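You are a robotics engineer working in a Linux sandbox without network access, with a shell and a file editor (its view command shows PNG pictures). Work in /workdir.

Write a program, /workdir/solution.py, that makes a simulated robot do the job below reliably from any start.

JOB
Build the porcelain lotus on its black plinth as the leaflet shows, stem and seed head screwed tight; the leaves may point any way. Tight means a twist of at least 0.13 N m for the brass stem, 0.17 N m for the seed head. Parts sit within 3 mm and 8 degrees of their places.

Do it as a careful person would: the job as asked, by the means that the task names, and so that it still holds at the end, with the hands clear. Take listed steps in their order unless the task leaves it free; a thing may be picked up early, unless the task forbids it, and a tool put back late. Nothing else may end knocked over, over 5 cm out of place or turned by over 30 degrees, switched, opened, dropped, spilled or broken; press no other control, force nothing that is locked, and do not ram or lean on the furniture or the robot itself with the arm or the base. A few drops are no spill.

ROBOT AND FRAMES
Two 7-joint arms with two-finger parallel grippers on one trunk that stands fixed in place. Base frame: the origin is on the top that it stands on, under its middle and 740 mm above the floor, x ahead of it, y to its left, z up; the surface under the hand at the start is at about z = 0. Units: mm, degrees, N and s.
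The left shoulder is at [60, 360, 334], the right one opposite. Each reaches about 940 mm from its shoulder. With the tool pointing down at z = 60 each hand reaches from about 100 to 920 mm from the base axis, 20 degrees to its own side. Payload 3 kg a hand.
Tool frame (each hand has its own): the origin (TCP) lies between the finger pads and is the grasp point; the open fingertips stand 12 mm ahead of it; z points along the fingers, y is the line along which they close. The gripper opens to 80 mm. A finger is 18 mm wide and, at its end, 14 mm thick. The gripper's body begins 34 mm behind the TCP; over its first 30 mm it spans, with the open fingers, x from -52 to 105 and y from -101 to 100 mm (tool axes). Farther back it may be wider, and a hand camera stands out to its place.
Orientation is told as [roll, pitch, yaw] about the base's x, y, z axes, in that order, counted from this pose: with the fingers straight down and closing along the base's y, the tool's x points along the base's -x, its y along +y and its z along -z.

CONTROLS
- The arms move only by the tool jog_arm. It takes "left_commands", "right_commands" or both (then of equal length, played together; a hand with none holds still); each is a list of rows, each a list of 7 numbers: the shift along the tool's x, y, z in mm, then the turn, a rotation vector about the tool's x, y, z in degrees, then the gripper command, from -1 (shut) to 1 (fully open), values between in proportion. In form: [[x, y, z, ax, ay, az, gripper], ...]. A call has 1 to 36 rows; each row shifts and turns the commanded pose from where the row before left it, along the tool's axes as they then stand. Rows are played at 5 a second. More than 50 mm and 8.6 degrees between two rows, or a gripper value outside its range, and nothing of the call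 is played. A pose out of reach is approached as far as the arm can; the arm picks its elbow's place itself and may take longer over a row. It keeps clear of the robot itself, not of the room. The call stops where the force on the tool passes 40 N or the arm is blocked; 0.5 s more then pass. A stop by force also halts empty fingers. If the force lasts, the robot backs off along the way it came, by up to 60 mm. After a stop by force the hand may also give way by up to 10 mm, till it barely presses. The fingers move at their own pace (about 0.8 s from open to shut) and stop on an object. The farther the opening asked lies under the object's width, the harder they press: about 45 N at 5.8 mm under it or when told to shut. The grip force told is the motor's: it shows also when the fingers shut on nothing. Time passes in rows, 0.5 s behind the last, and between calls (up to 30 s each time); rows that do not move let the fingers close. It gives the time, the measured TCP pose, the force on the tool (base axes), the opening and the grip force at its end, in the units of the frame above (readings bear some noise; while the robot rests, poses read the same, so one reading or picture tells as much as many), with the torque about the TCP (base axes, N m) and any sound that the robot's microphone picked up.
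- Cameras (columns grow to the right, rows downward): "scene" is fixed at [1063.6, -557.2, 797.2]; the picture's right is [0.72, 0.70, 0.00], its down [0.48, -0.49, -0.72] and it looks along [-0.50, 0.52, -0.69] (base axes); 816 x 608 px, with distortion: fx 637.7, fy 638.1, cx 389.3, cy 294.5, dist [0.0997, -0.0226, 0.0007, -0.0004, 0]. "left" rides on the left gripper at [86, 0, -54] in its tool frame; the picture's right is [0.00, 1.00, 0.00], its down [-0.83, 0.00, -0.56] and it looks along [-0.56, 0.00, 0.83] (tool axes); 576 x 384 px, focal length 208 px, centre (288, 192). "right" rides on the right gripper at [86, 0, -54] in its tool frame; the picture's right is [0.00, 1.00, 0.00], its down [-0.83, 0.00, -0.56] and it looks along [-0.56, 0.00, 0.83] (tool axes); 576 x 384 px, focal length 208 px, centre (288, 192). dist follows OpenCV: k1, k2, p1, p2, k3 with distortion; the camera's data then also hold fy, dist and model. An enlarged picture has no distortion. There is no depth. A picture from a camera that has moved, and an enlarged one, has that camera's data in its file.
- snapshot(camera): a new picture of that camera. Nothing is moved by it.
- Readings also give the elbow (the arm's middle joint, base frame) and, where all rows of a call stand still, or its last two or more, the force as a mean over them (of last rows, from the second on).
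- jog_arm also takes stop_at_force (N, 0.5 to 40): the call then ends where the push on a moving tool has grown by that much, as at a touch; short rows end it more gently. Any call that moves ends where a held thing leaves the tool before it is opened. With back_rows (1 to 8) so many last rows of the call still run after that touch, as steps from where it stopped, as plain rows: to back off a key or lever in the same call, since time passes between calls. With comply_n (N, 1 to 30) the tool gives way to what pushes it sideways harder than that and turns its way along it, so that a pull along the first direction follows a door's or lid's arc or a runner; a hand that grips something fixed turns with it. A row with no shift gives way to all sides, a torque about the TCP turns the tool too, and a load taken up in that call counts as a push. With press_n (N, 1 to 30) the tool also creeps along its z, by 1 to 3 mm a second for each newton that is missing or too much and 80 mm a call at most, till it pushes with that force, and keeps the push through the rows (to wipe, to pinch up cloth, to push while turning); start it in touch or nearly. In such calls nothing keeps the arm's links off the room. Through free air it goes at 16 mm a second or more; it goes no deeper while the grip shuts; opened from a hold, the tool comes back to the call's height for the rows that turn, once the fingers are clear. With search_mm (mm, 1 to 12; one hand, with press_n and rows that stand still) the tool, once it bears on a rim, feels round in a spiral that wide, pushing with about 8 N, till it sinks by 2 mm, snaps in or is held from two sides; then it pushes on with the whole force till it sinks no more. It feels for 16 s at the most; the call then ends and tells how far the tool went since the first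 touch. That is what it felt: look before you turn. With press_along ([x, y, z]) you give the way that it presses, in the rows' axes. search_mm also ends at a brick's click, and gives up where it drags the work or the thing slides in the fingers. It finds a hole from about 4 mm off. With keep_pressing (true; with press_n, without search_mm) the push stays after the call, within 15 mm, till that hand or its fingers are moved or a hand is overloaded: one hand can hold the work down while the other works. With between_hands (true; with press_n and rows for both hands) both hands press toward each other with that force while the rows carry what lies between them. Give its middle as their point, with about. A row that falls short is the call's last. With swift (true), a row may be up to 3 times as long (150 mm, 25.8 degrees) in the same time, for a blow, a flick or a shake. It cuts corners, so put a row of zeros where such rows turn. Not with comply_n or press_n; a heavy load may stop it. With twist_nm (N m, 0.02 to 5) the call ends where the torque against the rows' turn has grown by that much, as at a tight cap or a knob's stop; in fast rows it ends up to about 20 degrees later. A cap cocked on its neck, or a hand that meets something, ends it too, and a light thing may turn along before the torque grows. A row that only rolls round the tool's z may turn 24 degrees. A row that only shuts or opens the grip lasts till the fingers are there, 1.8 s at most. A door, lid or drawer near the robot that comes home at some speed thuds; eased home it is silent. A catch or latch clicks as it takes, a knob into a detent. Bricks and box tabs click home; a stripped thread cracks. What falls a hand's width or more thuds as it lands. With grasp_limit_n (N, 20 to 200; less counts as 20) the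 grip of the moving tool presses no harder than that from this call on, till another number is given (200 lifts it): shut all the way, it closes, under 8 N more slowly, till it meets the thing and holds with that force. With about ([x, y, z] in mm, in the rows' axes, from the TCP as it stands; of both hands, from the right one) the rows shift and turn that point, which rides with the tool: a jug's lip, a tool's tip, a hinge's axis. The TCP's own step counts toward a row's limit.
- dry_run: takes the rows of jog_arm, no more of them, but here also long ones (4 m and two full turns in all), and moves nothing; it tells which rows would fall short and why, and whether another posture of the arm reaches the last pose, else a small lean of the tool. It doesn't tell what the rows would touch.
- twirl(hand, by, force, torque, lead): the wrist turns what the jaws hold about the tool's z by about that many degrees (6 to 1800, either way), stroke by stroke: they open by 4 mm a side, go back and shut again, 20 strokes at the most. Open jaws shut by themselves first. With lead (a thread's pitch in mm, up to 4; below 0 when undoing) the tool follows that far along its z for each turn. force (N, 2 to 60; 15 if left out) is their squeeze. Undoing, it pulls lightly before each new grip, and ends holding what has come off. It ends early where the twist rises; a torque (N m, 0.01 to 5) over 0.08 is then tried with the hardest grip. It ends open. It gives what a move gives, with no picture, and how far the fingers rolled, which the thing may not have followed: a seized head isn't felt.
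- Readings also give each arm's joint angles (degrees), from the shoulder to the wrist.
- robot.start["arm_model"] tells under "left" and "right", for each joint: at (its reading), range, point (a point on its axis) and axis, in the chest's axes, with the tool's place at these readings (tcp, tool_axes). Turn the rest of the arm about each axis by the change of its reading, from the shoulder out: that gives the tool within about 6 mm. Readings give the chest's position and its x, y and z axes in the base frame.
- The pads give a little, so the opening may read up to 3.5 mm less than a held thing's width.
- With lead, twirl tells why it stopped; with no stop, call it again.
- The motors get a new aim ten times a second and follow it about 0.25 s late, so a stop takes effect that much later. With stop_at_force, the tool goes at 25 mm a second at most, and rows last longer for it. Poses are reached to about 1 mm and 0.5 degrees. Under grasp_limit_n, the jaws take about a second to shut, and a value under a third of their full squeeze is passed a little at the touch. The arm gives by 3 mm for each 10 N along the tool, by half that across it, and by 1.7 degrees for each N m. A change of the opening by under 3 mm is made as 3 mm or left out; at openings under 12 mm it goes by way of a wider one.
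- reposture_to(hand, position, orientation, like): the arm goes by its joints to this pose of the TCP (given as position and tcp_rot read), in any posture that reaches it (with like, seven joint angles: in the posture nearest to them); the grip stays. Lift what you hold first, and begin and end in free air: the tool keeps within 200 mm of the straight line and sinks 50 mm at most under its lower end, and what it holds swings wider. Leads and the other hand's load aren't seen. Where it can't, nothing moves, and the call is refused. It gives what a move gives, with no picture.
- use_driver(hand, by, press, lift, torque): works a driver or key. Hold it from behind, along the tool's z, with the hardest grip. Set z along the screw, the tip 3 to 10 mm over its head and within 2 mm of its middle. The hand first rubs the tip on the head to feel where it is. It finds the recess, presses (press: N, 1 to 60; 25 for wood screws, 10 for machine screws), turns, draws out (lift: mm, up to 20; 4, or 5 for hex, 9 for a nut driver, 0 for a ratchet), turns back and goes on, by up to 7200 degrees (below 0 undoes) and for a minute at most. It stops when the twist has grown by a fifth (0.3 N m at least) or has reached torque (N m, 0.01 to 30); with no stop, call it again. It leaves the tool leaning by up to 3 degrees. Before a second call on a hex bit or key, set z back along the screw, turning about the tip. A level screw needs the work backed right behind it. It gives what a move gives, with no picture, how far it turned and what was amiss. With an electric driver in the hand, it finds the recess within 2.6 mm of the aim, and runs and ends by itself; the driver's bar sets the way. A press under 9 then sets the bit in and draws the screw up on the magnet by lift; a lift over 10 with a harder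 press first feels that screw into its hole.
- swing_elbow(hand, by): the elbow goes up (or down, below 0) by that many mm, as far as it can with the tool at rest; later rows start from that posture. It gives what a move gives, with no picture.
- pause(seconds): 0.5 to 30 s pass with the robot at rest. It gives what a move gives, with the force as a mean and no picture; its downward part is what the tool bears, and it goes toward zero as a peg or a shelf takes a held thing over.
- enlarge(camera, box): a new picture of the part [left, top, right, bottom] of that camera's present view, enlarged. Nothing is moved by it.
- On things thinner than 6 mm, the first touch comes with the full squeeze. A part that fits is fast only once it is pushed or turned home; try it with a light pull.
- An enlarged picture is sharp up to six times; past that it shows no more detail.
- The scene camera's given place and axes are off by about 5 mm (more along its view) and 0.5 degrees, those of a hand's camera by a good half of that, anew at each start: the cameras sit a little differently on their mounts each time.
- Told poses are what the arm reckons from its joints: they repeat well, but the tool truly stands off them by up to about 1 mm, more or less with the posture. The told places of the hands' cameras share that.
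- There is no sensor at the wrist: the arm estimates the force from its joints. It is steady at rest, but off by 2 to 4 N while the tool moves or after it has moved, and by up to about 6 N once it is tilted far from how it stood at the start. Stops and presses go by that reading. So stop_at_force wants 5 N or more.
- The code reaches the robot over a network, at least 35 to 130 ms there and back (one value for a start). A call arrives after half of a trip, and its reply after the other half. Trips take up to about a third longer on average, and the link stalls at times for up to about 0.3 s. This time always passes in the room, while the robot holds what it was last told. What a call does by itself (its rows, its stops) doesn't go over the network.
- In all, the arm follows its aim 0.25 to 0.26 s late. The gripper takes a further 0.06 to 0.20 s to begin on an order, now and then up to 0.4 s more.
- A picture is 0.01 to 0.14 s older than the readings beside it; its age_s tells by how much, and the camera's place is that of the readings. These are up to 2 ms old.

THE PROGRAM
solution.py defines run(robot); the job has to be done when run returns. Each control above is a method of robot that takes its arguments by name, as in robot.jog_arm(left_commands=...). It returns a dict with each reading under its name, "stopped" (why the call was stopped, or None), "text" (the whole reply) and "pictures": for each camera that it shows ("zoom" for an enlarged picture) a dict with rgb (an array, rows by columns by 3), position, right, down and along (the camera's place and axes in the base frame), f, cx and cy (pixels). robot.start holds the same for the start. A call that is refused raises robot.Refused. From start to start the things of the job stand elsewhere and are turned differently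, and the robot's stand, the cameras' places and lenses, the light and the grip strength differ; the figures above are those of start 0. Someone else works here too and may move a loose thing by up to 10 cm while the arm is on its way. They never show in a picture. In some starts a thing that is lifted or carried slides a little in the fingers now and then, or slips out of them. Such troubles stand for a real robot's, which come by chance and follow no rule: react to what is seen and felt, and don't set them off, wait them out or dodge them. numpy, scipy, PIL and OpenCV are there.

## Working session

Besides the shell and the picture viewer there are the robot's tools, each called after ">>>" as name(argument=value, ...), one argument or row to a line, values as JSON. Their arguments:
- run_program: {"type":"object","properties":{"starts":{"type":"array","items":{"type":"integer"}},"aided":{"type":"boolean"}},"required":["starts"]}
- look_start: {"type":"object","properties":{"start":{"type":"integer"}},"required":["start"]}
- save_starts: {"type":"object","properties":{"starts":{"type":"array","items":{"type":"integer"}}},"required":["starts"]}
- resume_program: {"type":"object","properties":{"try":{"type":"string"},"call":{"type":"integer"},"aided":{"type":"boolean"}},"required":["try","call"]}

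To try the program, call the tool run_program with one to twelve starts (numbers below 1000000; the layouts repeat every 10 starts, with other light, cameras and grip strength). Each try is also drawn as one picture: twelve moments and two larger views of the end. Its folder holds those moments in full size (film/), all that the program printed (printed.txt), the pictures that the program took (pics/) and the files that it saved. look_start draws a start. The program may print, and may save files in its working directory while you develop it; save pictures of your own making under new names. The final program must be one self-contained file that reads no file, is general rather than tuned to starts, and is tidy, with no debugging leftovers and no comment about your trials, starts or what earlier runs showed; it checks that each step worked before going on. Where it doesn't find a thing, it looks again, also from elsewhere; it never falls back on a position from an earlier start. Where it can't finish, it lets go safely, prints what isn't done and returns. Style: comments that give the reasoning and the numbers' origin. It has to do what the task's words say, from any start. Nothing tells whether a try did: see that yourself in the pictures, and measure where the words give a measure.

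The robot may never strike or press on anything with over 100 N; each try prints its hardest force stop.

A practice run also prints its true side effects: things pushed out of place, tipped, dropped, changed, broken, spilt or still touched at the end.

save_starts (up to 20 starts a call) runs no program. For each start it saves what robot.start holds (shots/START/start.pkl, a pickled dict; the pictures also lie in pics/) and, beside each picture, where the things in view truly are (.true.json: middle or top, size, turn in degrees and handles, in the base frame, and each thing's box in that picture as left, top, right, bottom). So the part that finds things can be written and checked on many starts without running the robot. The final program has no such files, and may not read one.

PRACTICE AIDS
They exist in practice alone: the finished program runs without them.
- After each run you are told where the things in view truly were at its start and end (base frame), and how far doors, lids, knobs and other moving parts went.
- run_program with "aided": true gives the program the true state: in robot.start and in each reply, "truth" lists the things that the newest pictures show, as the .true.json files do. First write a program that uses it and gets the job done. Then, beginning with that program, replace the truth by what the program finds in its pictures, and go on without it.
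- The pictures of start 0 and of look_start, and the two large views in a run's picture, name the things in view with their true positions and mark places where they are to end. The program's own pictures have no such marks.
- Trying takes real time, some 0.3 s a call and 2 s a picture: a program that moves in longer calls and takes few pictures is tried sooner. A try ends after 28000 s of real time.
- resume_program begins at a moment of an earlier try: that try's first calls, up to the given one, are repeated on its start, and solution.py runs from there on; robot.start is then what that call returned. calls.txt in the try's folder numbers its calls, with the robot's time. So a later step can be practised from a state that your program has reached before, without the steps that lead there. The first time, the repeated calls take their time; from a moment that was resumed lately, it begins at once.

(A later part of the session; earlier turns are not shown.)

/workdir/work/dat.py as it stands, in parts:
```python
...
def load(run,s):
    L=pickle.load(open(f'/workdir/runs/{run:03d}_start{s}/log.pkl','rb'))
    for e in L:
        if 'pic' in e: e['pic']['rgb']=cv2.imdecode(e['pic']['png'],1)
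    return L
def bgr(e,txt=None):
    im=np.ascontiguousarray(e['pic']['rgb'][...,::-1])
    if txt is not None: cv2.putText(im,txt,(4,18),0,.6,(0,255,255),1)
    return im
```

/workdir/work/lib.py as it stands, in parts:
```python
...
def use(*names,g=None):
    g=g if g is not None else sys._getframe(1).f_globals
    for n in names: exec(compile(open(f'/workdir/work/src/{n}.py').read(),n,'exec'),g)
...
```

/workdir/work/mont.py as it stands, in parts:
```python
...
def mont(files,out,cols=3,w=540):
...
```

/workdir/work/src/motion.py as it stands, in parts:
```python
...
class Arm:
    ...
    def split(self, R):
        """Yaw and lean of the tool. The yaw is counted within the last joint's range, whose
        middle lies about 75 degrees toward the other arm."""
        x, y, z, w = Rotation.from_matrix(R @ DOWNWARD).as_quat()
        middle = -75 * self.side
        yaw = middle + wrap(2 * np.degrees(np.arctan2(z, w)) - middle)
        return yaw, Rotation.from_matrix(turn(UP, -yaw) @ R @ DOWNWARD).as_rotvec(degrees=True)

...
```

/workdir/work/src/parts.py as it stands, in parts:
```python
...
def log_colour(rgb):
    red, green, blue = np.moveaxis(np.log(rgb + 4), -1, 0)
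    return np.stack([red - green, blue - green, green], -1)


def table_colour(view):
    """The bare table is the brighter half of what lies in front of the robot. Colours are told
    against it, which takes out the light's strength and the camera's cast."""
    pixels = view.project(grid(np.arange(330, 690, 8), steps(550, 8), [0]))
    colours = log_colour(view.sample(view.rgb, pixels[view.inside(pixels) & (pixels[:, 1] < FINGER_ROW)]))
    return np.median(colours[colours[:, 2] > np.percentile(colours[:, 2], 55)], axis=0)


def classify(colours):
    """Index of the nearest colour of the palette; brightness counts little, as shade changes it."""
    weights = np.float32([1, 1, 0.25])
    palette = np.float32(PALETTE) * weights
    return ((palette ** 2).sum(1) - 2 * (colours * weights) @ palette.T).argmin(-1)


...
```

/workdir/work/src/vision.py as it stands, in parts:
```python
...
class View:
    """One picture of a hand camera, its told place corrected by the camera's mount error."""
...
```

```bash
cd /workdir/work; cat src/motion.py src/vision.py
```

```text
from dataclasses import dataclass

import numpy as np
import cv2
from scipy.spatial.transform import Rotation

UP = np.array([0.0, 0.0, 1.0])
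DOWNWARD = np.diag([-1.0, 1.0, -1.0])       # the tool's axes at roll = pitch = yaw = 0


def turn(axis, degrees):
    return Rotation.from_rotvec(np.radians(degrees) * np.asarray(axis, float)).as_matrix()


def heading(degrees):
    """The level unit vector at this angle from the base's x."""
    return np.array([np.cos(np.radians(degrees)), np.sin(np.radians(degrees)), 0.0])


def wrap(angle, period=360.0):
    return (angle + period / 2) % period - period / 2


def attitude(yaw, pitch=0.0):
    """Tool axes. With pitch > 0 the hand comes in from heading(yaw), camera on top."""
    return turn(UP, yaw) @ turn([0, 1, 0], pitch) @ DOWNWARD


class Arm:
    def __init__(self, robot, name):
        self.robot, self.name = robot, name
        self.side = 1 if name == 'left' else -1
        self.opening = 80.0
        self.read(robot.start)

    def read(self, reply):
        self.reply = reply
        self.p = np.array(reply[self.name + '_position'], float)
        self.R = Rotation.from_euler('xyz', reply[self.name + '_tcp_rot'], degrees=True).as_matrix() @ DOWNWARD
        self.width = reply[self.name + '_width']

    def play(self, rows, **options):
        """Plays rows of shift and turn; tells whether all of them ran."""
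        for i in range(0, len(rows), 36):
            part = [[float(v) for v in (*row, self.opening / 40 - 1)] for row in rows[i:i + 36]]
            self.read(self.robot.jog_arm(**{self.name + '_commands': part}, **options))
            if self.reply['stopped']:
                return False
        return True

    def split(self, R):
        """Yaw and lean of the tool. The yaw is counted within the last joint's range, whose
        middle lies about 75 degrees toward the other arm."""
        x, y, z, w = Rotation.from_matrix(R @ DOWNWARD).as_quat()
        middle = -75 * self.side
        yaw = middle + wrap(2 * np.degrees(np.arctan2(z, w)) - middle)
        return yaw, Rotation.from_matrix(turn(UP, -yaw) @ R @ DOWNWARD).as_rotvec(degrees=True)

    def go(self, *poses, step=45.0, **options):
        """Straight lines through the poses (position, axes), at `step` mm a row."""
        rows, p, R = [], self.p, self.R
        for goal_p, goal_R in poses:
            start, (yaw0, lean0), (yaw1, lean1) = p, self.split(R), self.split(goal_R)
            angle = np.hypot(yaw1 - yaw0, np.linalg.norm(lean1 - lean0))
            count = int(max(np.linalg.norm(goal_p - start) / step, angle / 8)) + 1
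            for f in np.arange(1, count + 1) / count:
                next_p = start + f * (goal_p - start)
                next_R = turn(UP, yaw0 + f * (yaw1 - yaw0)) @ turn(lean0 + f * (lean1 - lean0), 1) @ DOWNWARD
                rows.append([*(R.T @ (next_p - p)), *Rotation.from_matrix(R.T @ next_R).as_rotvec(degrees=True)])
                p, R = next_p, next_R
        return self.play(rows, **options)

    def settle(self, p, R):
        """A long move ends about 1 mm off; short ones take most of that away."""
        for _ in range(3):
            if not self.go((p, R)):
                return False
            if np.linalg.norm(self.p - p) < 0.45:
                break
        return True

    def grip(self, opening, **options):
        self.opening = float(np.clip(opening, 0, 80))
        self.play([[0] * 6], **options)

    def roll(self, degrees, advance=0.0):
        """Turns about the tool's z (clockwise from above) while advancing along it."""
        count = int(abs(degrees) / 23.5) + 1
        return self.play([[0, 0, advance / count, 0, 0, degrees / count]] * count)


# ---------------------------------------------------------------- pictures and edge fitting

class View:
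    """One picture of a hand camera, its told place corrected by the camera's mount error."""

    def __init__(self, picture, mount):
        axes = np.column_stack([picture['right'], picture['down'], picture['along']])
        self.eye = np.array(picture['position'], float) + axes @ mount[:3]
        self.axes = axes @ turn(mount[3:], 1)
        self.f, self.centre = picture['f'], np.array([picture['cx'], picture['cy']]) - 0.5
        self.rgb = np.float32(picture['rgb'])
        self.even = cv2.GaussianBlur(self.rgb, (0, 0), 1.0) / (np.median(self.rgb) + 30)
        self.fields = {}

    def project(self, points):
        q = (points - self.eye) @ self.axes
        return self.centre + self.f * q[..., :2] / np.maximum(q[..., 2:], 1.0)

    def onto(self, pixels, z):
        """Where the rays through these pixels meet the height z."""
        flat = (np.asarray(pixels, float) - self.centre) / self.f
        rays = flat @ self.axes[:, :2].T + self.axes[:, 2]
        return self.eye + rays * (np.asarray(z, float) - self.eye[2])[..., None] / rays[..., 2:]

    def pixels_per_mm(self, point):
        return self.f / max((point - self.eye) @ self.axes[:, 2], 1.0)

    def inside(self, pixels):
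        return np.all((pixels > 1) & (pixels < np.array(self.rgb.shape[1::-1]) - 2), axis=-1)

    def sample(self, image, pixels):
        flat = np.float32(pixels).reshape(-1, pixels.shape[-2], 2)
        values = cv2.remap(image, flat, None, cv2.INTER_LINEAR, borderMode=cv2.BORDER_REPLICATE)
        return values.reshape(pixels.shape[:-1] + image.shape[2:])

    def edge_field(self, blur):
        """Products of the colour gradient (xx, xy, yy), scaled so that a step reads the same
        at any blur."""
        if blur not in self.fields:
            soft = cv2.GaussianBlur(self.even, (0, 0), blur)
            gx, gy = (cv2.Sobel(soft, cv2.CV_32F, *d) * np.hypot(blur, 1.5) / 3.2 for d in ((1, 0), (0, 1)))
            self.fields[blur] = np.dstack([(a * b).sum(2) for a, b in ((gx, gx), (gx, gy), (gy, gy))])
        return self.fields[blur]


# A shape is an array with one row for each edge point: place, tangent, the normals of the two
# faces that meet there, and a radius. A row with a radius lies on the part's axis and stands
# for the outline of a cylinder, which depends on where it is seen from.

def curve(points, face_a=0.0, face_b=0.0, radius=0.0):
    rows = np.zeros((len(points), 13))
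    tangents = np.gradient(points, axis=0)
    rows[:, :3], rows[:, 3:6] = points, tangents / np.linalg.norm(tangents, axis=1, keepdims=True)
    rows[:, 6:9], rows[:, 9:12], rows[:, 12] = face_a, face_b, radius
    return rows


def line(a, b, count, *more):
    return curve(np.linspace(a, b, count + 2, dtype=float)[1:-1], *more)


def circle(radius, z, cap=1, side=0, count=24, x=0.0, y=0.0):
    """A rim, seen if its cap (facing up, or down for -1) or its side is."""
    angles = np.arange(-1, count + 1) * 2 * np.pi / count
    out = np.column_stack([np.cos(angles), np.sin(angles), 0 * angles])
    return curve(out * radius + [x, y, z], cap * UP, side * out + cap * UP * (side == 0))[1:-1]


def flanks(radius, low, high, count):
    return np.vstack([line(low * UP, high * UP, count, 0, 0, r) for r in (radius, -radius)])


def trace(shape, view, places, turns):
    """Pixels, unit normals and visibility of the shape's points, for many poses at once."""
    sight = np.einsum('nji,nj->ni', turns, view.eye - places)[:, None] - shape[:, :3]
    across = np.stack([-sight[..., 1], sight[..., 0], 0 * sight[..., 0]], -1)
    local = shape[:, :3] + shape[:, 12:] * across / (np.linalg.norm(across, axis=-1, keepdims=True) + 1e-9)
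    points = places[:, None] + local @ turns.transpose(0, 2, 1)
    pixels = view.project(points)
    along = view.project(points + shape[:, 3:6] @ turns.transpose(0, 2, 1)) - pixels
    normals = along[..., ::-1] * [1, -1] / (np.linalg.norm(along, axis=-1, keepdims=True) + 1e-9)
    facing = np.maximum((sight * shape[:, 6:9]).sum(-1), (sight * shape[:, 9:12]).sum(-1)) >= 0
    return pixels, normals, facing


def scores(shape, views, places, turns, slack):
    """For each pose, the share of its edge points that have an edge within about `slack` mm."""
    total = 0.0
    for view in views:
        pixels, n, facing = trace(shape, view, places, turns)
        blur = round(max(0.6 * slack * view.pixels_per_mm(places[0]), 1.0))
        xx, xy, yy = np.moveaxis(view.sample(view.edge_field(blur), pixels), -1, 0)
        across = xx * n[..., 0] ** 2 + 2 * xy * n[..., 0] * n[..., 1] + yy * n[..., 1] ** 2
        step = np.sqrt(np.maximum(across - 2 * (xx + yy - across), 0))     # only edges that run our way
        total += (step / (step + 0.12) * facing * view.inside(pixels)).sum(1) / facing.sum(1)
    return total / len(views)


def nearest_edges(view, pixels, normals, reach):
    """Offset along each normal (pixels) to the best edge within reach, and its weight."""
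    offsets = np.arange(-np.ceil(reach) - 2, np.ceil(reach) + 3)
    strips = view.sample(view.even, pixels[:, None] + offsets[:, None] * normals[:, None])
    slope = np.linalg.norm(strips[:, 2:] - strips[:, :-2], axis=2)
    before, middle, after = slope[:, :-2], slope[:, 1:-1], slope[:, 2:]
    merit = middle * ((middle >= before) & (middle >= after)) * np.exp(-(offsets[2:-2] / reach) ** 2)
    best = np.arange(len(pixels)), merit.argmax(1)
    peak = 0.5 * (after - before)[best] / ((2 * middle - before - after)[best] + 1e-6)
    return offsets[2:-2][best[1]] + np.clip(peak, -0.5, 0.5), (merit[best] / (merit[best] + 0.08)) ** 2


def descend(traces, count, stiffness, reaches):
    """Robust Gauss-Newton fit of `count` parameters to the nearest edges. traces(x) gives, for
    rows x of parameters, (view, pixels per mm, pixels, normals, visibility) of each view."""
    x = np.zeros(count)
    for reach in reaches:
        matrix, vector = np.diag(stiffness * np.ones(count)), -stiffness * x
        for view, scale, pixels, normals, facing in traces(x + np.vstack([0 * x, 0.1 * np.eye(count)])):
            offsets, weights = nearest_edges(view, pixels[0], normals[0], max(reach * scale, 2.0))
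            offsets = offsets / scale
            weights *= facing[0] * view.inside(pixels[0]) / (1 + (2.5 * offsets / reach) ** 2)
            slopes = ((pixels[1:] - pixels[0]) * normals[0]).sum(-1) / (0.1 * scale)
            matrix, vector = matrix + (slopes * weights) @ slopes.T, vector + slopes @ (weights * offsets)
        x = x + np.linalg.solve(matrix, vector)
    return x


def refine(shape, views, place, axes, shifts, spins=(), reaches=(2, 2, 1.5, 1, 1, 0.6, 0.6)):
    """Fits a pose, letting it shift along `shifts` and turn about `spins` (base frame)."""
    shifts, spins = np.reshape(shifts, (-1, 3)), np.reshape(spins, (-1, 3))

    def poses(x):
        return place + x[:, :len(shifts)] @ shifts, turn(x[:, len(shifts):] @ spins, 1) @ axes

    def traces(x):
        return [(view, view.pixels_per_mm(place), *trace(shape, view, *poses(x))) for view in views]

    places, turns = poses(descend(traces, len(shifts) + len(spins), 1e-3, reaches)[None])
    return places[0], turns[0]


def pad_edges(opening):
    """Edges of the black finger pads (tool frame) that a hand camera sees: the tip, the two
    seams with the white finger, and the far lower edge."""
    edges = [([8.75, 2, 8.5], [8.75, 8.7, 8.5], 8), ([8.75, 9.75, 7.5], [8.75, 9.75, -7], 12),
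             ([6.7, 7.45, -8], [-7.7, 7.45, -8], 10), ([-8.75, 2, -6.75], [-8.75, 6.4, -6.75], 6)]
    return np.vstack([line(*((np.array([a, b]) + [0, opening / 2, 0]) * [1, side, 1]), count)
                      for a, b, count in edges for side in (1, -1)])


def mount_error(picture, tool_place, tool_axes, opening):
    """How far the camera truly sits from its told place (shift, turn; its own axes), from where
    its picture shows the pads. Only the roll of the turn can be told from them."""
    view, shape = View(picture, np.zeros(6)), pad_edges(opening)
    shifts = grid(steps(9, 1), steps(9, 1), steps(15, 1.5)) @ view.axes.T
    place, axes = best_pose(shape, [view], tool_place + shifts, tool_axes[None], 0.9)
    place, axes = refine(shape, [view], place, axes, np.eye(3), view.axes[:, 2], (1.5, 1, 1, 0.5, 0.5))
    back = tool_axes @ axes.T
    eye = tool_place + back @ (view.eye - place)
    error = np.r_[(eye - view.eye) @ view.axes, Rotation.from_matrix(back).as_rotvec(degrees=True) @ view.axes]
    return error, scores(shape, [view], place[None], axes[None], 0.2)[0]
```

```bash
cd /workdir/work; cat src/parts.py
```

```text
# ---------------------------------------------------------------- the parts
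# Sizes are in mm, measured on the parts. A part's origin is the middle of its underside, z runs
# along its bore, and x points to a petal's tip or to the leaf's blade.

def hub(height):
    """An 18 mm hub with a 9 mm bore; both edges lie 1 mm down, under their chamfers."""
    return np.vstack([circle(4.5, height - 1), circle(9.0, height - 1, side=1)])


def petals(count, radius, height, inward, downward, breadth=1.0):
    """The rim from each tip toward the next notch; it falls inward and downward as a parabola."""
    s = np.linspace(0, 1, 9)
    r, z = radius - inward[0] * s - inward[1] * s ** 2, height - downward[0] * s - downward[1] * s ** 2
    angles = [(k + way * breadth * s / 2) * 2 * np.pi / count for k in range(count) for way in (1, -1)]
    return np.vstack([curve(np.column_stack([r * np.cos(a), r * np.sin(a), z]))[1:-1] for a in angles])


def blade(middle, radius):
    stalk = [line([10, y, 7], [middle - radius, y, 7], 5) for y in (-2.5, 2.5)]
    return np.vstack([circle(radius, 11.3, count=40, x=middle), *stalk])


def box_top(half, z):
    return np.vstack([line(half * (heading(a) - heading(a + 90)) + z * UP,
                           half * (heading(a) + heading(a + 90)) + z * UP, 14) for a in (0, 90, 180, 270)])


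@dataclass(eq=False)
class Kind:
    name: str
    colour: tuple       # log(red / green), log(blue / green), log(green), less those of the table
    size: float         # radius of its patch of colour, seen from above
    reach: float        # how far it extends from its axis
    top: float          # its height
    shape: np.ndarray
    height: float = 0   # what it adds to the stack
    period: float = 0   # the turn that repeats its outline; 0 if it is round


STEM_LENGTH, PLINTH_TOP, STUD_TOP = 181.0, 30.0, 41.0
FOOT = np.vstack([circle(12, 16, side=1), circle(11.7, 0.5, cap=-1, side=1), flanks(12, 0, 16, 3)])
TIP = np.vstack([circle(2.9, STEM_LENGTH, count=12), circle(3.8, STEM_LENGTH - 1.2, side=1, count=16),
                 flanks(3.9, STEM_LENGTH - 11, STEM_LENGTH - 1, 4), flanks(4, 135, STEM_LENGTH - 11, 8)])
STUD = np.vstack([circle(2.9, STUD_TOP, count=12), circle(3.8, STUD_TOP - 1.2, side=1, count=16),
                  circle(3.9, PLINTH_TOP, cap=-1, side=1, count=16)])
SEEDS = np.vstack([circle(2, 26, count=8, x=x, y=y)
                   for x, y, _ in [0 * UP] + [7.7 * heading(k * 360 / 7) for k in range(7)]])

PLINTH = Kind('plinth', (-0.16, 0.25, -0.73), 55, 78, STUD_TOP,
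              np.vstack([box_top(55, PLINTH_TOP - 1), STUD]), period=90)
STEM = Kind('stem', (0.2, -0.45, -0.7), 12, 12, STEM_LENGTH, np.vstack([FOOT, flanks(4, 20, 135, 16), TIP]), 16)
BEAD = Kind('bead', (-0.40, -0.15, -0.40), 9, 9, 18,
            np.vstack([hub(18), circle(9, 1, cap=-1, side=1), circle(4.5, 1, cap=-1), flanks(9, 1, 17, 6)]), 18)
LARGE_LEAF = Kind('large leaf', (-0.67, -0.04, -0.40), 38, 102, 14, np.vstack([hub(14), blade(64.3, 38.1)]), 14, 360)
SMALL_LEAF = Kind('small leaf', (-0.67, -0.04, -0.40), 27, 80, 14, np.vstack([hub(14), blade(53.2, 27.1)]), 14, 360)
SEPALS = Kind('sepal ring', (-0.32, -0.32, -0.16), 32, 36, 12,
              np.vstack([hub(12), petals(5, 35.7, 9.5, (2.6, 2.3), (0.4, 2.3), 0.62)]), 12, 72)
WIDEST = Kind('widest ring', (-0.09, 0.20, 0.06), 56, 62, 43,
              np.vstack([hub(15), petals(8, 61.7, 42.8, (5.5, 4.1), (12.8, 9.6))]), 15, 45)
WIDE = Kind('wide ring', (0.06, 0.24, -0.12), 47, 52, 39,
            np.vstack([hub(15), petals(8, 51.9, 38.6, (4.6, 3.2), (12.2, 8.7))]), 15, 45)
NARROW = Kind('narrow ring', (0.30, 0.35, -0.56), 38, 41, 32,
              np.vstack([hub(15), petals(7, 40.8, 31.6, (3.6, 1.8), (9.3, 7.4))]), 15, 360 / 7)
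SMALLEST = Kind('smallest ring', (0.62, 0.52, -1.17), 27, 29, 24,
                np.vstack([hub(15), petals(6, 28.9, 23.8, (2.5, 0.4), (6.3, 5.4))]), 15, 60)
SEED_HEAD = Kind('seed head', (-0.02, -0.66, 0.03), 13, 14, 26,
                 np.vstack([circle(13.4, 25, side=1, count=32), SEEDS]), 26, 360 / 7)
LEAVES, RINGS = (LARGE_LEAF, SMALL_LEAF), (WIDEST, WIDE, NARROW, SMALLEST)
KINDS = (PLINTH, STEM, BEAD, *LEAVES, SEPALS, *RINGS, SEED_HEAD)

WOODS = [(0, 0, 0), (0.06, 0.04, -0.5), (0.08, 0.0, -1.1), (0.22, -0.14, -0.35)]    # table, board, shade, floor
PALETTE = WOODS + sorted({kind.colour for kind in KINDS})
GREENS = [PALETTE.index(kind.colour) for kind in (BEAD, LARGE_LEAF, SEPALS)]


@dataclass
class Part:
    kind: Kind
    place: np.ndarray
    axes: np.ndarray

    @property
    def tilt(self):
        return np.degrees(np.arccos(np.clip(self.axes[2, 2], -1, 1)))

    @property
    def yaw(self):
        a = self.axes
        return np.degrees(np.arctan2(a[1, 0] - a[0, 1], a[0, 0] + a[1, 1]))

    def at(self, z, x=0.0):
        return self.place + self.axes @ [x, 0, z]

    def score(self, views, shape=None):
        return scores(self.kind.shape if shape is None else shape, views, self.place[None], self.axes[None], 0.3)[0]


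# ---------------------------------------------------------------- finding them

def grid(*axes):
    return np.stack(np.meshgrid(*axes, indexing='ij'), -1).reshape(-1, len(axes)).astype(float)


def steps(limit, step):
    return np.arange(-limit, limit + step / 2, step)


def log_colour(rgb):
    red, green, blue = np.moveaxis(np.log(rgb + 4), -1, 0)
    return np.stack([red - green, blue - green, green], -1)


def table_colour(view):
    """The bare table is the brighter half of what lies in front of the robot. Colours are told
    against it, which takes out the light's strength and the camera's cast."""
    pixels = view.project(grid(np.arange(330, 690, 8), steps(550, 8), [0]))
    colours = log_colour(view.sample(view.rgb, pixels[view.inside(pixels) & (pixels[:, 1] < FINGER_ROW)]))
    return np.median(colours[colours[:, 2] > np.percentile(colours[:, 2], 55)], axis=0)


def classify(colours):
    """Index of the nearest colour of the palette; brightness counts little, as shade changes it."""
    weights = np.float32([1, 1, 0.25])
    palette = np.float32(PALETTE) * weights
    return ((palette ** 2).sum(1) - 2 * (colours * weights) @ palette.T).argmin(-1)


FINGER_ROW = 236        # the fingers begin below this row of a hand camera's whole picture


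class Survey:
    """A whole picture, sorted by colour and redrawn as a map of the table at 2 mm a cell."""

    def __init__(self, view, table):
        self.view = view
        self.labels = np.uint8(classify(log_colour(view.rgb) - table))
        self.labels[FINGER_ROW:] = 0
        xs, ys = np.arange(60, 780, 2), view.eye[1] + steps(420, 2)
        self.cells = grid(xs, ys, [20]).reshape(len(xs), len(ys), 3)
        self.map = self.labels_at(self.cells)
        self.leaflet = self.find_leaflet()
        self.map[self.leaflet] = 0

    def labels_at(self, points):
        return cv2.remap(self.labels, np.float32(self.view.project(points)), None, cv2.INTER_NEAREST)

    def find_leaflet(self):
        """Cells hidden by the leaflet: a white patch that is longer than any part."""
        white = np.uint8(self.map == PALETTE.index(WIDEST.colour))
        white = cv2.morphologyEx(white, cv2.MORPH_CLOSE, np.ones((3, 3), np.uint8))
        hidden = np.zeros_like(white)
        for outline in cv2.findContours(white, cv2.RETR_EXTERNAL, cv2.CHAIN_APPROX_SIMPLE)[0]:
            if max(cv2.minAreaRect(outline)[1]) * 2 > 190:
                cv2.fillConvexPoly(hidden, cv2.convexHull(outline), 1)
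        return hidden > 0

    def spots(self, kind):
        """Likely places of such a part, best first: a disc of its size full of its colour, with
        little of that colour around it."""
        label = PALETTE.index(kind.colour)
        if kind is STEM:
            merit = np.mean([self.labels_at(self.cells + UP * z) == label for z in range(0, 170, 12)], axis=0)
            merit = cv2.GaussianBlur(merit * ~self.leaflet, (0, 0), 0.8)
        else:
            def share(mask, inner, outer):
                r = np.hypot(*np.meshgrid(*[steps(2 * int(outer / 2), 2)] * 2))
                kernel = np.float32((r >= inner) & (r <= outer))
                return cv2.filter2D(np.float32(mask), -1, kernel / kernel.sum())
            like = np.isin(self.map, GREENS) if kind is BEAD else self.map == label
            own = (like + 1.0 * (self.map == label)) / 2
            merit = share(own, 0, kind.size) - share(like, kind.size + 4, 1.2 * kind.size + 8)
        found = []
        while merit.max() > 0.25 and len(found) < 6:
            found.append(self.cells[np.unravel_index(merit.argmax(), merit.shape)])
            merit[np.linalg.norm(self.cells - found[-1], axis=-1) < max(kind.size, 16)] = 0
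        return found


def best_pose(shape, views, places, turns, slack):
    places, turns = np.broadcast_arrays(np.asarray(places)[..., None], turns)
    best = scores(shape, views, places[..., 0], turns, slack).argmax()
    return places[best, :, 0], turns[best]


def leanings(limit, step):
    """Rotations that lean the z axis every way, by up to `limit` degrees."""
    leans = grid(steps(limit, step), steps(limit, step), [0])
    return turn(leans[np.linalg.norm(leans, axis=1) <= limit + 1], 1)


def spins(period, step):
    return turn(grid([0], [0], np.arange(0, max(period, 1), step)), 1)


def dark_spots(view, near, within):
    """Pixels that may be a hub's bore: much darker than the ring around them."""
    scale, grey = view.pixels_per_mm(near), view.even.sum(2)
    depth = cv2.GaussianBlur(grey, (0, 0), 6 * scale) / (cv2.GaussianBlur(grey, (0, 0), 2 * scale) + 0.15)
    rows, columns = np.nonzero((depth == cv2.dilate(depth, np.ones((15, 15)))) & (depth > 1.15))
    spots = np.column_stack([columns, rows])[np.argsort(-depth[rows, columns])]
    return spots[np.linalg.norm(spots - view.project(near), axis=1) < within * scale][:4]


def patch_middle(kind, views, near, table):
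    """The middle of a small part, from its patch of colour in two views."""
    matrix, vector = 1e-3 * np.eye(3), 1e-3 * near
    for view in views:
        labels = classify(log_colour(cv2.blur(view.rgb, (5, 5))) - table)
        patch = np.isin(labels, GREENS if kind is BEAD else PALETTE.index(kind.colour))
        outlines = cv2.findContours(np.uint8(patch), cv2.RETR_EXTERNAL, cv2.CHAIN_APPROX_SIMPLE)[0]
        least = (0.7 * kind.size * view.pixels_per_mm(near)) ** 2
        middles = [np.array([m['m10'], m['m01']]) / m['m00']
                   for m in (cv2.moments(cv2.convexHull(o)) for o in outlines) if m['m00'] > least]
        if middles:
            ray = view.onto(min(middles, key=lambda m: np.linalg.norm(m - view.project(near))), 0) - view.eye
            across = np.eye(3) - np.outer(ray, ray) / (ray @ ray)
            matrix, vector = matrix + across, vector + across @ view.eye
    return np.linalg.solve(matrix, vector)


def first_guesses(kind, views, near, table):
    """Rough poses of a part near this place. Things rest on the table or on a 10 mm board."""
    level = np.eye(3)[None]
    if kind is PLINTH:
        places = near * [1, 1, 0] + grid(steps(21, 3), steps(21, 3), [0])
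        place, _ = best_pose(STUD, views, near * [1, 1, 0] + grid(steps(24, 1), steps(24, 1), [0]), level, 1)
        yield best_pose(kind.shape, views, place, spins(90, 2), 2)
    elif kind is STEM:
        yield best_pose(kind.shape, views, near * [1, 1, 0] + grid(steps(18, 1.5), steps(18, 1.5), [0, 10]), level, 1)
    if kind in (BEAD, SEED_HEAD):
        middle = patch_middle(kind, views, near, table)
        if kind is BEAD:
            turns = leanings(96, 8)
            yield best_pose(kind.shape, views, middle - 9 * turns[:, :, 2], turns, 1.5)
        else:
            places = middle - 24 * UP + grid(steps(3, 1), steps(3, 1), steps(6, 3))
            place, _ = best_pose(kind.shape[:40], views, places, level, 1)
            yield best_pose(kind.shape, views, place, spins(kind.period, 5), 1)
    if kind not in (PLINTH, STEM, SEED_HEAD):
        for pixel in dark_spots(views[0], near, kind.reach - kind.size + 25):
            tops = views[0].onto(pixel, np.arange(8.0, 70.0, 2.0))
            top, _ = best_pose(hub(0), views, tops, level, 1.5)
            top, _ = refine(hub(0), views, top, np.eye(3), np.eye(3), reaches=(2, 1.5, 1))
            if scores(hub(0), views, top[None], level, 0.5)[0] > 0.3:
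                leans = level if kind is BEAD else leanings(27, 9 if kind in LEAVES else 4.5)
                turns = (leans[:, None] @ spins(kind.period, 3)).reshape(-1, 3, 3)
                yield best_pose(kind.shape[::2], views, top - kind.height * turns[:, :, 2], turns, 2)


def colour_fits(part, view, table):
    """Whether the part has its kind's colour. The hubs of the leaves and of the sepal ring look
    much like beads, so a bead must also stand clear of other green."""
    kind = part.kind
    if kind in (PLINTH, STEM):
        return True
    pixels = trace(kind.shape, view, part.place[None], part.axes[None])[0][0]
    middle = pixels.mean(0) if kind is not BEAD else view.project(part.at(9))
    colours = log_colour(view.sample(view.rgb, middle + 0.85 * (pixels - middle))) - table
    seen = PALETTE[classify(np.median(colours, axis=0))]
    if kind is not BEAD:
        return seen == kind.colour
    around = part.at(9) + 20 * np.array([heading(a) for a in range(0, 360, 10)])
    green = np.isin(classify(log_colour(view.sample(view.rgb, view.project(around))) - table), GREENS)
    return seen in (BEAD.colour, SEPALS.colour) and green.mean() < 0.4


def recognise(kind, views, near, table):
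    """The pose of such a part near this place, from two enlarged views; None if it isn't there."""
    found = []
    for place, axes in first_guesses(kind, views, near, table):
        free = [UP] if kind is PLINTH else axes.T[:3 if kind.period else 2]
        part = Part(kind, *refine(kind.shape, views, place, axes, np.eye(3), free))
        if colour_fits(part, views[0], table):
            found.append((part.score(views), part))
    return max(found, key=lambda pair: pair[0], default=(0, None))
```

```bash
cd /workdir/work; cat src/data1.py; cat lib.py dat.py mont.py t_find.py
```

```text
import pickle
CAM=np.array([86.3,0,-54.5])
LOG=[]
def keep(tag,arm,r,key):
    pic=dict(r['pictures'][key]); pic['png']=cv2.imencode('.png',pic.pop('rgb'))[1]
    LOG.append(dict(tag=tag,hand=arm.name,p=arm.p.copy(),R=arm.R.copy(),width=arm.width,pic=pic,truth=r.get('truth')))
    return r
def snap(tag,arm): return keep(tag,arm,arm.robot.snapshot(camera=arm.name),arm.name)
def zoom(tag,arm,P,span):
    q=arm.R.T@(np.array(P,float)-arm.p)-CAM
    z=q@[-.562,0,.827]; u=288+207.7*q[1]/z; v=192+207.7*(q@[-.827,0,-.562])/z
    h=int(np.clip(span/2*207.7/z/2,16,96))*2; w=h*3//2
    u=int(np.clip(u,w,576-w)); v=int(np.clip(v,h,384-h))
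    return keep(tag,arm,arm.robot.enlarge(camera=arm.name,box=[u-w,v-h,u+w,v+h]),'zoom')
def campose(c,yaw=0,pitch=20):
    R=attitude(yaw,pitch); return np.array(c,float)-R@CAM,R
def run(robot):
    try: work(robot)
    finally: pickle.dump(LOG,open('log.pkl','wb'))
def work(robot):
    A={n:Arm(robot,n) for n in('left','right')}; L,Rr=A['left'],A['right']
    def truth():
        return robot.snapshot(camera='scene')['truth']
    def one(T,n): return next((t for t in T if n in t['name']),None)
    T={}
    def add(ts):
        for t in ts: T[t['name']+str(t['centre'])]=t
    add(robot.start['truth'])
    for a in A.values():
        a.go(campose([470,300*a.side,430],0,22))
        add(snap('survey',a)['truth'])
        keep('fingers',a,robot.enlarge(camera=a.name,box=[144,192,432,384]),'zoom')
        keep('survey2',a,robot.enlarge(camera=a.name,box=[72,0,504,288]),'zoom')
    T=list(T.values()); pl=np.array(one(T,'plinth')['centre']); pl[2]=30
    for a in A.values():
        for yaw in (0,90,-70) if a.side<0 else (0,-90,70):
            a.go(campose(pl+[0,0,310]-60*heading(yaw)+0,yaw))
            zoom(f'plinth{yaw}',a,pl,175)
            if yaw==0: keep('fingers2',a,robot.enlarge(camera=a.name,box=[144,192,432,384]),'zoom')
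        a.go(campose([470,300*a.side,430],0,22))
    def stereo(a,t,span):
        P=np.array(t['centre'])
        for k,dy in enumerate((-70,70)):
            a.go(campose([P[0]-50,P[1]+dy,345]))
            if k==0: snap('near '+t['name'],a)
            zoom('AB'[k]+' '+t['name'],a,P,span)
    st=one(T,'brass'); stereo(Rr,st,150)
    def rel():
        t=truth(); s,p=one(t,'brass'),one(t,'plinth')
        return (s['centre'],s['tilt'],'rel',wrap(s['yaw']-p['yaw']),'plinth',p['centre'],p['yaw']) if s and p else None
    a=Rr; S=np.array([*st['centre'][:2],0.]); R=attitude(0)
    a.opening=30; a.go((S+[0,0,255],R)); a.settle(S+[0,0,225],R)
    r=zoom('pre stem',a,S+[0,0,120],130); snap('pre stem n',a)
    st=one(truth(),'brass') or st; S=np.array([*st['centre'][:2],0.])
    a.settle(S+[0,0,225],R); a.settle(S+[0,0,165],R); a.grip(0)
    print('grip',a.width,a.reply['right_grasp_force'],rel())
    a.go((S+[0,0,185],R),step=10); a.go((S+[0,0,240],R),(pl+[60,0,210],R))
    zoom('held stem',a,a.p+[0,0,-145],90); snap('held stem n',a); zoom('held stem top',a,a.p+[0,0,10],70); zoom('plinth held',a,pl,175)
    print('held',a.p,a.width,rel())
    t=truth(); off=np.array(one(t,'brass')['centre'])-a.p; off[2]=0
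    C=np.array([*one(t,'plinth')['centre'][:2],0.])
    a.settle(C-off+[0,0,203],R); a.go((C-off+[0,0,184],R),step=3,stop_at_force=6)
    print('set',a.p,rel())
    HR=attitude(80,68); L.opening=0
    L.go((C+[42,130,200],HR),(C+[42,44,90],HR)); L.settle(C+[42,44,48],HR)
    L.play([[0]*6]*3,press_n=15,press_along=[float(v) for v in L.R.T@-UP],keep_pressing=True)
    print('hold',L.p,L.reply['left_force'])
    X=a.p.copy(); t0=a.reply['clock']
    def tz():
        a.read(robot.pause(seconds=1)); return a.reply['right_ft_torque'][2]
    a.roll(50,0.17); 
    for k in range(7):
        a.grip(20); a.roll(-270); a.settle(X,attitude(220)); a.grip(0,grasp_limit_n=24); t1=a.reply['right_ft_torque'][2]
        a.roll(270,.94); X[2]-=.94 if k<5 else 0
        print(k,a.reply['clock']-t0,a.p,a.reply['right_force'],'T',t1,a.reply['right_ft_torque'][2],a.reply['right_grasp_force'],rel(),a.reply['stopped'])
    a.grip(30); a.go((C+[0,0,255],a.R),(C+[0,0,255],attitude(0)))
    zoom('tip above',a,C+[0,0,205],50)
    a.go((C+[60,0,255],attitude(0))); zoom('tip v',a,C+[0,0,205],50)
    a.go((C+[60,0,255],attitude(0,40))); zoom('tip 40',a,C+[0,0,205],50)
    C=np.array([*one(truth(),'plinth')['centre'][:2],0.])
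    def foot(yaw,back=0):
        R=attitude(yaw,68); return C+[0,0,46]+heading(yaw)*(6.5+back),R
    a.opening=36
    p,R=foot(-78,45); a.go((C+[0,-130,255],R),(p+[0,0,40],R),(p,R)); a.settle(*foot(-78))
    for k in range(2):
        a.grip(0,grasp_limit_n=24)
        a.play([[0,0,0,*(a.R.T@UP*-6)]]*4,about=[0,0,7])
        print('foot',a.width,a.reply['right_grasp_force'],rel(),a.reply['stopped'])
        a.grip(36); a.settle(*foot(-78))
    p,R=foot(-78,45); a.go((p,R),(p+[0,0,40],R),(C+[0,-130,255],R))
    L.go((C+[42,44,70],HR),(C+[42,130,200],HR)); L.opening=80; L.go(campose([470,300,430],0,22)); a.opening=80
    print('end',rel(),a.reply['clock'])
    for t in T:
        if any(n in t['name'] for n in('board','leaflet','plinth','brass')): continue
        a=L if t['centre'][1]>pl[1] else Rr
        stereo(a,t,max(t['size'])+45)
    print(a.reply['clock'])
import sys,os; sys.path.insert(0,'/workdir/work')
from dat import *; from mont import mont
def use(*names,g=None):
    g=g if g is not None else sys._getframe(1).f_globals
    for n in names: exec(compile(open(f'/workdir/work/src/{n}.py').read(),n,'exec'),g)
def draw(g,view,shape,p,R,crop=None,im=None,col=(0,255,0)):
    im=np.ascontiguousarray(np.uint8(view.rgb)[...,::-1]) if im is None else im
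    px,n,f=g['trace'](shape,view,p[None],R[None])
    for u,ok in zip(px[0],f[0]):
        if ok and abs(u).max()<3000: cv2.circle(im,tuple(np.int32(u*16)),16,col,-1,cv2.LINE_AA,4)
    if crop:
        c=px[0].mean(0); h=int(max(np.ptp(px[0],axis=0).max()*.5*crop,20)); im=cv2.getRectSubPix(im,(2*h,2*h),(float(c[0]),float(c[1])))
    return im
import pickle,cv2,numpy as np,glob
def load(run,s):
    L=pickle.load(open(f'/workdir/runs/{run:03d}_start{s}/log.pkl','rb'))
    for e in L:
        if 'pic' in e: e['pic']['rgb']=cv2.imdecode(e['pic']['png'],1)
    return L
def bgr(e,txt=None):
    im=np.ascontiguousarray(e['pic']['rgb'][...,::-1])
    if txt is not None: cv2.putText(im,txt,(4,18),0,.6,(0,255,255),1)
    return im
import cv2, numpy as np, sys
def mont(files,out,cols=3,w=540):
    ims=[]
    for f in files:
        im=cv2.imread(f) if isinstance(f,str) else f
        im=cv2.resize(im,(w,int(im.shape[0]*w/im.shape[1])),interpolation=cv2.INTER_AREA if im.shape[1]>w else cv2.INTER_CUBIC)
        if isinstance(f,str): cv2.putText(im,f.split('/')[-1][:-4],(4,14),0,0.5,(0,255,255),1)
        ims.append(im)
    h=max(i.shape[0] for i in ims)
    ims=[np.pad(i,((0,h-i.shape[0]),(0,0),(0,0))) for i in ims]
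    while len(ims)%cols: ims.append(np.zeros_like(ims[0]))
    cv2.imwrite(out,np.vstack([np.hstack(ims[i:i+cols]) for i in range(0,len(ims),cols)]))
if __name__=='__main__':
    mont(sys.argv[4:],sys.argv[1],int(sys.argv[2]),int(sys.argv[3]))
from lib import *
import time
use('motion','vision','parts')
cal=pickle.load(open('cal.pkl','rb'))
NAMES={'plinth':PLINTH,'brass':STEM,'bead':BEAD,'large':LARGE_LEAF,'small lotus':SMALL_LEAF,'sepal':SEPALS,'widest':WIDEST,'wide p':WIDE,'narrow':NARROW,'smallest':SMALLEST,'seed':SEED_HEAD}
OFF={LARGE_LEAF:46.5,SMALL_LEAF:35.5,NARROW:2,SEPALS:3.1}
def kind_of(n): return next((k for s,k in NAMES.items() if s in n),None)
a=np.column_stack([[0,1,0],[-.8271,0,-.5621],[-.5621,0,.8271]])
from collections import defaultdict
E=defaultdict(list); TM=defaultdict(list); ims=[]; CE=[]; WR=defaultdict(list)
for s in range(20,30):
    L=load(14,s); M={}; TB={}; SV={}
    for h in('left','right'):
        e=next(e for e in L if e['hand']==h and e['tag']=='fingers'); c=e['pic']; R=np.column_stack([c['right'],c['down'],c['along']])@a.T
        t=time.time(); M[h],sc=mount_error(c,c['position']-R@[86.3,0,-54.5],R,80); TM['cal'].append(time.time()-t); CE.append(np.r_[M[h]-cal[s,h][:6],sc])
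        e=next(e for e in L if e['hand']==h and e['tag']=='survey'); v=View(e['pic'],M[h]); TB[h]=table_colour(v); t=time.time(); SV[h]=Survey(v,TB[h]); TM['survey'].append(time.time()-t)
        for k in KINDS:
            if k is not PLINTH and (k in (STEM,BEAD,*LEAVES,SEPALS))!=(h=='right'): continue
            T=[np.array(t['centre'])+(17.8*heading(t['yaw']) if k in LEAVES else 0) for t in e['truth'] if kind_of(t['name']) is k]; t=time.time(); sp=SV[h].spots(k); TM['spots'].append(time.time()-t)
            d=[int(min([np.hypot(*(p-q)[:2]) for q in T],default=999)) for p in sp]
            if sum(x<22 for x in d[:len(T)])<len(T): print('spots',s,h,k.name,len(T),d)
            E['extra '+k.name].append(len(sp)-len(T))
    for i,e in enumerate(L):
        if not e['tag'].startswith('A '): continue
        h=e['hand']; k=kind_of(e['tag']); V=[View(x['pic'],M[h]) for x in L[i:i+2]]; c=(V[0].eye+V[1].eye)/2+[50,0,0]
        t=min([t for t in L[i-1]['truth'] if kind_of(t['name']) is k],key=lambda t:np.hypot(*(t['centre']-c)[:2]))
        near=np.array([*t['centre'][:2],20])+[4,-5,0]+(17.8*heading(t['yaw']) if k in LEAVES else 0); t0=time.time(); sc,P=recognise(k,V,near,TB[h]); TM[k.name].append(time.time()-t0)
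        if P is None: print('MISS',s,k.name); continue
        err=np.r_[P.at(k.top/2,OFF.get(k,0))-t['centre'],wrap(P.yaw-t['yaw'],k.period) if k.period else 0,P.tilt-t['tilt'],sc]; E[k.name].append(err)
        if abs(err[:3]).max()>2.5 or abs(err[3:5]).max()>3.5 or t['tilt']: print(s,k.name,t['tilt'],err.round(2)); ims.append(draw(globals(),V[0],k.shape,P.place,P.axes,crop=1.4))
        for k2 in KINDS:
            if k2 is not k and s%3==0:
                n2=P.at(10) if k2 is BEAD else near
                WR[k2.name].append((round(recognise(k2,V,n2,TB[h])[0],2),k.name))
print('cal',np.mean(CE,0).round(2),np.std(CE,0).round(2),np.min(CE,0)[-1])
for n,v in E.items():
    if n.startswith('extra'): print(n,max(v),end='; ')
print()
for n,v in E.items():
    if not n.startswith('extra'): v=np.array(v); print(f'{n:14s}',len(v),'mean',v.mean(0).round(2),'max',abs(v).max(0)[:5].round(1),'min sc',v[:,5].min().round(2),'wrong',[(float(a),b) for a,b in sorted(WR[n])[-1:]])
print({k:round(max(v),2) for k,v in TM.items()})
if ims: mont(ims[:18],'a.png',6,280)
```

View /workdir/start0/pics/000_scene.png

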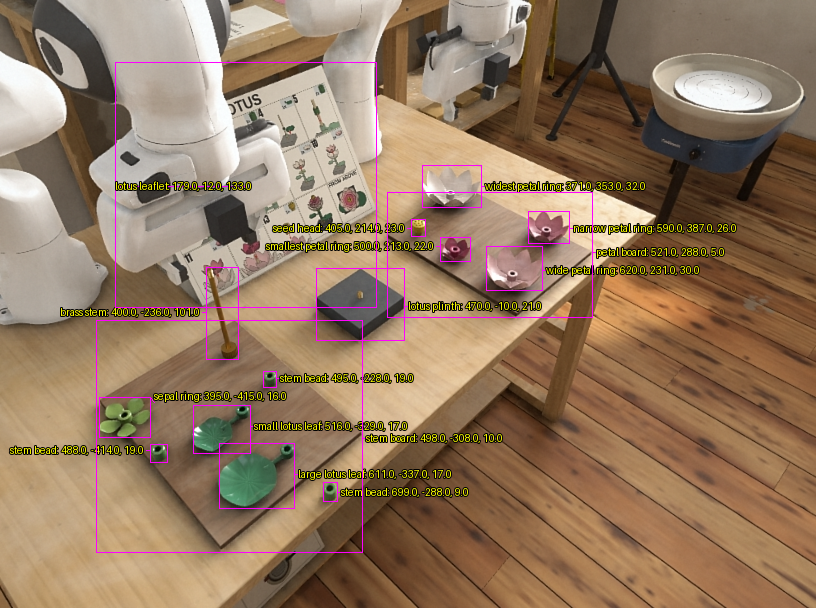

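```bash
cd /workdir/work; cat > t_lay.py <<'E'
from lib import *
import json
for s in range(20,30):
    L=load(14,s); T={}
    for e in L[:6]:
        for t in e['truth'] or []: T[t['name']+str(t['centre'])]=t
    if s==20:
        for t in T.values(): print(t)
    print(s,'; '.join(f"{t['name'].split()[0][:8]}{'L' if 'leaf' in t['name'] else ''} {t['centre'][0]:.0f},{t['centre'][1]:.0f},{t['centre'][2]:.0f}"+(f" t{t['tilt']:.0f}" if t.get('tilt') else '')+(f" y{t['yaw']:.0f}" if 'leaf' in t['name'] else '') for t in T.values()))
E
python3 t_lay.py
```

```text
{'name': 'lotus plinth', 'centre': [470.0, -10.0, 21.0], 'size': [110.0, 110.0, 41.0], 'yaw': 90.0, 'tilt': 0, 'foot_top_z': [0.0, 41.0]}
{'name': 'stem bead', 'centre': [699.0, -288.0, 9.0], 'size': [18.0, 18.0, 18.0], 'yaw': -77.0, 'tilt': 0, 'foot_top_z': [0.0, 18.0]}
{'name': 'large lotus leaf', 'centre': [611.0, -337.0, 17.0], 'size': [111.0, 75.0, 14.0], 'yaw': -93.0, 'tilt': 0, 'foot_top_z': [10.0, 24.0]}
{'name': 'stem bead', 'centre': [488.0, -414.0, 19.0], 'size': [18.0, 18.0, 18.0], 'yaw': -119.0, 'tilt': 0, 'foot_top_z': [10.0, 28.0]}
{'name': 'small lotus leaf', 'centre': [516.0, -329.0, 17.0], 'size': [89.0, 54.0, 14.0], 'yaw': -87.0, 'tilt': 0, 'foot_top_z': [10.0, 24.0]}
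{'name': 'stem bead', 'centre': [495.0, -228.0, 19.0], 'size': [18.0, 18.0, 18.0], 'yaw': 89.0, 'tilt': 0, 'foot_top_z': [10.0, 28.0]}
{'name': 'sepal ring', 'centre': [395.0, -415.0, 16.0], 'size': [66.0, 69.0, 12.0], 'yaw': -170.0, 'tilt': 0, 'foot_top_z': [10.0, 22.0]}
{'name': 'widest petal ring', 'centre': [371.0, 353.0, 32.0], 'size': [124.0, 124.0, 43.0], 'yaw': -42.0, 'tilt': 0, 'foot_top_z': [10.0, 53.0]}
{'name': 'wide petal ring', 'centre': [620.0, 231.0, 30.0], 'size': [104.0, 104.0, 39.0], 'yaw': 99.0, 'tilt': 0, 'foot_top_z': [10.0, 49.0]}
{'name': 'narrow petal ring', 'centre': [590.0, 387.0, 26.0], 'size': [78.0, 80.0, 32.0], 'yaw': 85.0, 'tilt': 0, 'foot_top_z': [10.0, 42.0]}
{'name': 'smallest petal ring', 'centre': [500.0, 213.0, 22.0], 'size': [58.0, 53.0, 24.0], 'yaw': 89.0, 'tilt': 0, 'foot_top_z': [10.0, 34.0]}
{'name': 'brass stem', 'centre': [400.0, -236.0, 101.0], 'size': [24.0, 24.0, 181.0], 'yaw': 179.0, 'tilt': 0, 'foot_top_z': [10.0, 191.0]}
{'name': 'seed head', 'centre': [405.0, 214.0, 23.0], 'size': [27.0, 27.0, 26.0], 'yaw': 179.0, 'tilt': 0, 'foot_top_z': [10.0, 36.0]}
{'name': 'stem board', 'centre': [498.0, -308.0, 10.0], 'size': [240.0, 320.0, 20.0], 'yaw': 89.0, 'tilt': 0, 'foot_top_z': [0.0, 20.0]}
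{'name': 'petal board', 'centre': [521.0, 288.0, 5.0], 'size': [240.0, 320.0, 10.0], 'yaw': 89.0, 'tilt': 0, 'foot_top_z': [0.0, 10.0]}
20 lotus 470,-10,21; stem 699,-288,9; largeL 611,-337,17 y-93; stem 488,-414,19; smallL 516,-329,17 y-87; stem 495,-228,19; sepal 395,-415,16; widest 371,353,32; wide 620,231,30; narrow 590,387,26; smallest 500,213,22; brass 400,-236,101; seed 405,214,23; stem 498,-308,10; petal 521,288,5
21 lotus 470,-10,21; stem 620,-220,19; largeL 609,-326,17 y-92; stem 432,-355,19; smallL 513,-320,17 y-86; stem 490,-220,19; sepal 382,-416,16; widest 397,389,32; wide 611,232,30; narrow 593,393,26; smallest 490,220,22; brass 395,-230,101; seed 395,226,23; stem 495,-300,10; petal 515,293,5; lotusL 169,2,133 y93
22 lotus 470,40,21; stem 620,-170,19; largeL 609,-276,17 y-92; stem 555,-170,19; smallL 513,-270,17 y-86; stem 490,-170,19; sepal 413,-347,16; widest 400,386,32; wide 601,289,30; narrow 631,412,26; smallest 481,271,22; brass 395,-180,101; seed 386,273,23; stem 495,-250,10; petal 502,346,5
23 lotus 470,-10,21; stem 620,-220,19; largeL 608,-327,17 y-92; stem 587,-439,9 t90; smallL 512,-321,17 y-86; stem 490,-220,19; sepal 408,-397,16; widest 380,388,32; wide 595,225,30; narrow 569,432,17 t6; smallest 475,205,22; brass 395,-230,101; seed 544,342,23; stem 495,-300,10; petal 495,280,5; lotusL 174,6,133 y89
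24 lotus 470,-10,21; stem 620,-220,19; largeL 609,-326,17 y-92; stem 555,-220,19; smallL 513,-320,17 y-86; stem 490,-220,19; sepal 425,-383,16; widest 400,373,32; wide 615,249,30; narrow 544,456,16; smallest 496,223,22; brass 395,-230,101; seed 402,219,23; petal 513,299,5; stem 495,-300,10
25 lotus 470,-10,21; stem 620,-411,19; largeL 609,-326,17 y-92; stem 555,-220,19; smallL 513,-320,17 y-86; stem 490,-220,19; sepal 423,-416,16; widest 392,345,32; wide 615,238,30; narrow 598,389,26; smallest 495,217,22; brass 395,-230,101; seed 400,215,23; stem 495,-300,10; petal 514,292,5; lotusL 190,-10,133 y90
26 lotus 470,40,21; stem 620,-170,19; largeL 609,-276,17 y-92; stem 555,-170,19; smallL 513,-270,17 y-86; stem 490,-170,19; sepal 401,-350,16; widest 351,420,29 t21; wide 624,299,30; narrow 617,430,26; smallest 504,277,22; brass 395,-180,101; seed 409,276,23; stem 495,-250,10; petal 523,353,5
27 lotus 470,-10,21; stem 403,-445,9 t90; largeL 608,-327,17 y-92; stem 471,-406,19; smallL 512,-321,17 y-86; stem 490,-220,19; sepal 405,-342,16; widest 417,433,24 t9; wide 595,225,30; narrow 595,366,26; smallest 419,299,22; brass 395,-230,101; seed 346,299,23; stem 495,-300,10; petal 495,280,5
28 lotus 470,-10,21; stem 672,-370,9; largeL 608,-327,17 y-92; stem 555,-220,19; smallL 512,-321,17 y-86; stem 423,-434,9 t90; sepal 405,-342,16; widest 424,381,32; wide 610,236,30; narrow 659,382,26; smallest 560,367,22; brass 395,-230,101; seed 215,303,13; stem 495,-300,10; petal 509,288,5; lotusL 190,-10,133 y90
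29 lotus 470,-10,21; stem 699,-323,9; largeL 609,-326,17 y-92; stem 555,-220,19; smallL 513,-320,17 y-86; stem 521,-402,19; sepal 410,-404,16; widest 374,336,32; wide 595,225,30; narrow 607,361,26; smallest 475,205,22; brass 395,-230,101; seed 380,205,23; stem 495,-300,10; petal 495,280,5; lotusL 186,-5,133 y90
```

```bash
cd /workdir/work; cat > t_sv.py <<'E'
from lib import *
use('motion','vision','parts')
cal=pickle.load(open('cal.pkl','rb'))
ims=[]
cols=np.uint8([[40,40,40],[70,70,70],[20,20,20],[0,60,90]]+[cv2.cvtColor(np.uint8([[[i*18,255,255]]]),cv2.COLOR_HSV2BGR)[0,0] for i in range(10)])
for s in (20,28):
    L=load(14,s)
    for h in('right',):
        for tag in('survey','survey2'):
            e=next(e for e in L if e['hand']==h and e['tag']==tag); v=View(e['pic'],cal[s,h][:6]); print(tag,v.rgb.shape,v.f)
            if tag=='survey': tb=table_colour(v)
            ims+=[bgr(e),cols[classify(log_colour(v.rgb)-tb)]]
print([e['pic']['rgb'].shape for e in L[:12]])
mont(ims,'a.png',2,700)
E
python3 t_sv.py; grep -E "^[0-9] |foot" ../runs/014_start21/printed.txt | cut -c1-260
```

```text
survey (384, 576, 3) 207.7
survey2 (384, 576, 3) 276.9
survey (384, 576, 3) 207.7
survey2 (384, 576, 3) 276.9
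[(384, 576, 3), (384, 576, 3), (384, 576, 3), (384, 576, 3), (384, 576, 3), (384, 576, 3), (384, 576, 3), (384, 576, 3), (384, 576, 3), (384, 576, 3), (384, 576, 3), (384, 576, 3)]
0 18.299999999999997 [470.5 -10.6 189.2] [5.7, 0.2, 0.0] T 0.07 0.13 26.8 ([470.0, -10.0, 124.0], 0, 'rel', 130.0, 'plinth', [470.0, -10.0, 20.0], 90.0) None
1 29.200000000000003 [469.7 -10.1 188.9] [1.0, 1.0, 2.9] T 0.07 0.09 27.0 ([470.0, -10.0, 124.0], 0, 'rel', -139.0, 'plinth', [470.0, -10.0, 20.0], 90.0) None
2 39.900000000000006 [470.  -10.3 187.4] [6.1, -1.0, 1.2] T 0.08 0.06 27.2 ([470.0, -10.0, 123.0], 0, 'rel', -49.0, 'plinth', [470.0, -10.0, 20.0], 90.0) None
3 50.5 [470.  -10.3 186.6] [5.4, 0.0, 1.1] T 0.11 0.07 27.3 ([470.0, -10.0, 122.0], 0, 'rel', 41.0, 'plinth', [470.0, -10.0, 20.0], 90.0) None
4 61.2 [470.3 -10.4 184.9] [6.7, -1.2, 0.5] T 0.06 -0.03 27.4 ([470.0, -10.0, 121.0], 0, 'rel', 132.0, 'plinth', [470.0, -10.0, 20.0], 90.0) None
5 72.7 [468.9  -9.3 185. ] [4.9, 3.4, 2.7] T 0.02 0.03 20.1 ([470.0, -10.0, 121.0], 0, 'rel', 101.0, 'plinth', [470.0, -10.0, 20.0], 90.0) None
6 83.9 [469.5  -9.7 184.5] [2.1, 0.0, 3.1] T 0.19 0.19 20.1 ([470.0, -10.0, 121.0], 0, 'rel', 99.0, 'plinth', [470.0, -10.0, 20.0], 90.0) None
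foot 23.0 17.9 ([470.0, -10.0, 121.0], 0, 'rel', 95.0, 'plinth', [470.0, -10.0, 20.0], 90.0) None
foot 23.0 18.0 ([470.0, -10.0, 121.0], 0, 'rel', 95.0, 'plinth', [470.0, -10.0, 20.0], 90.0) None
```

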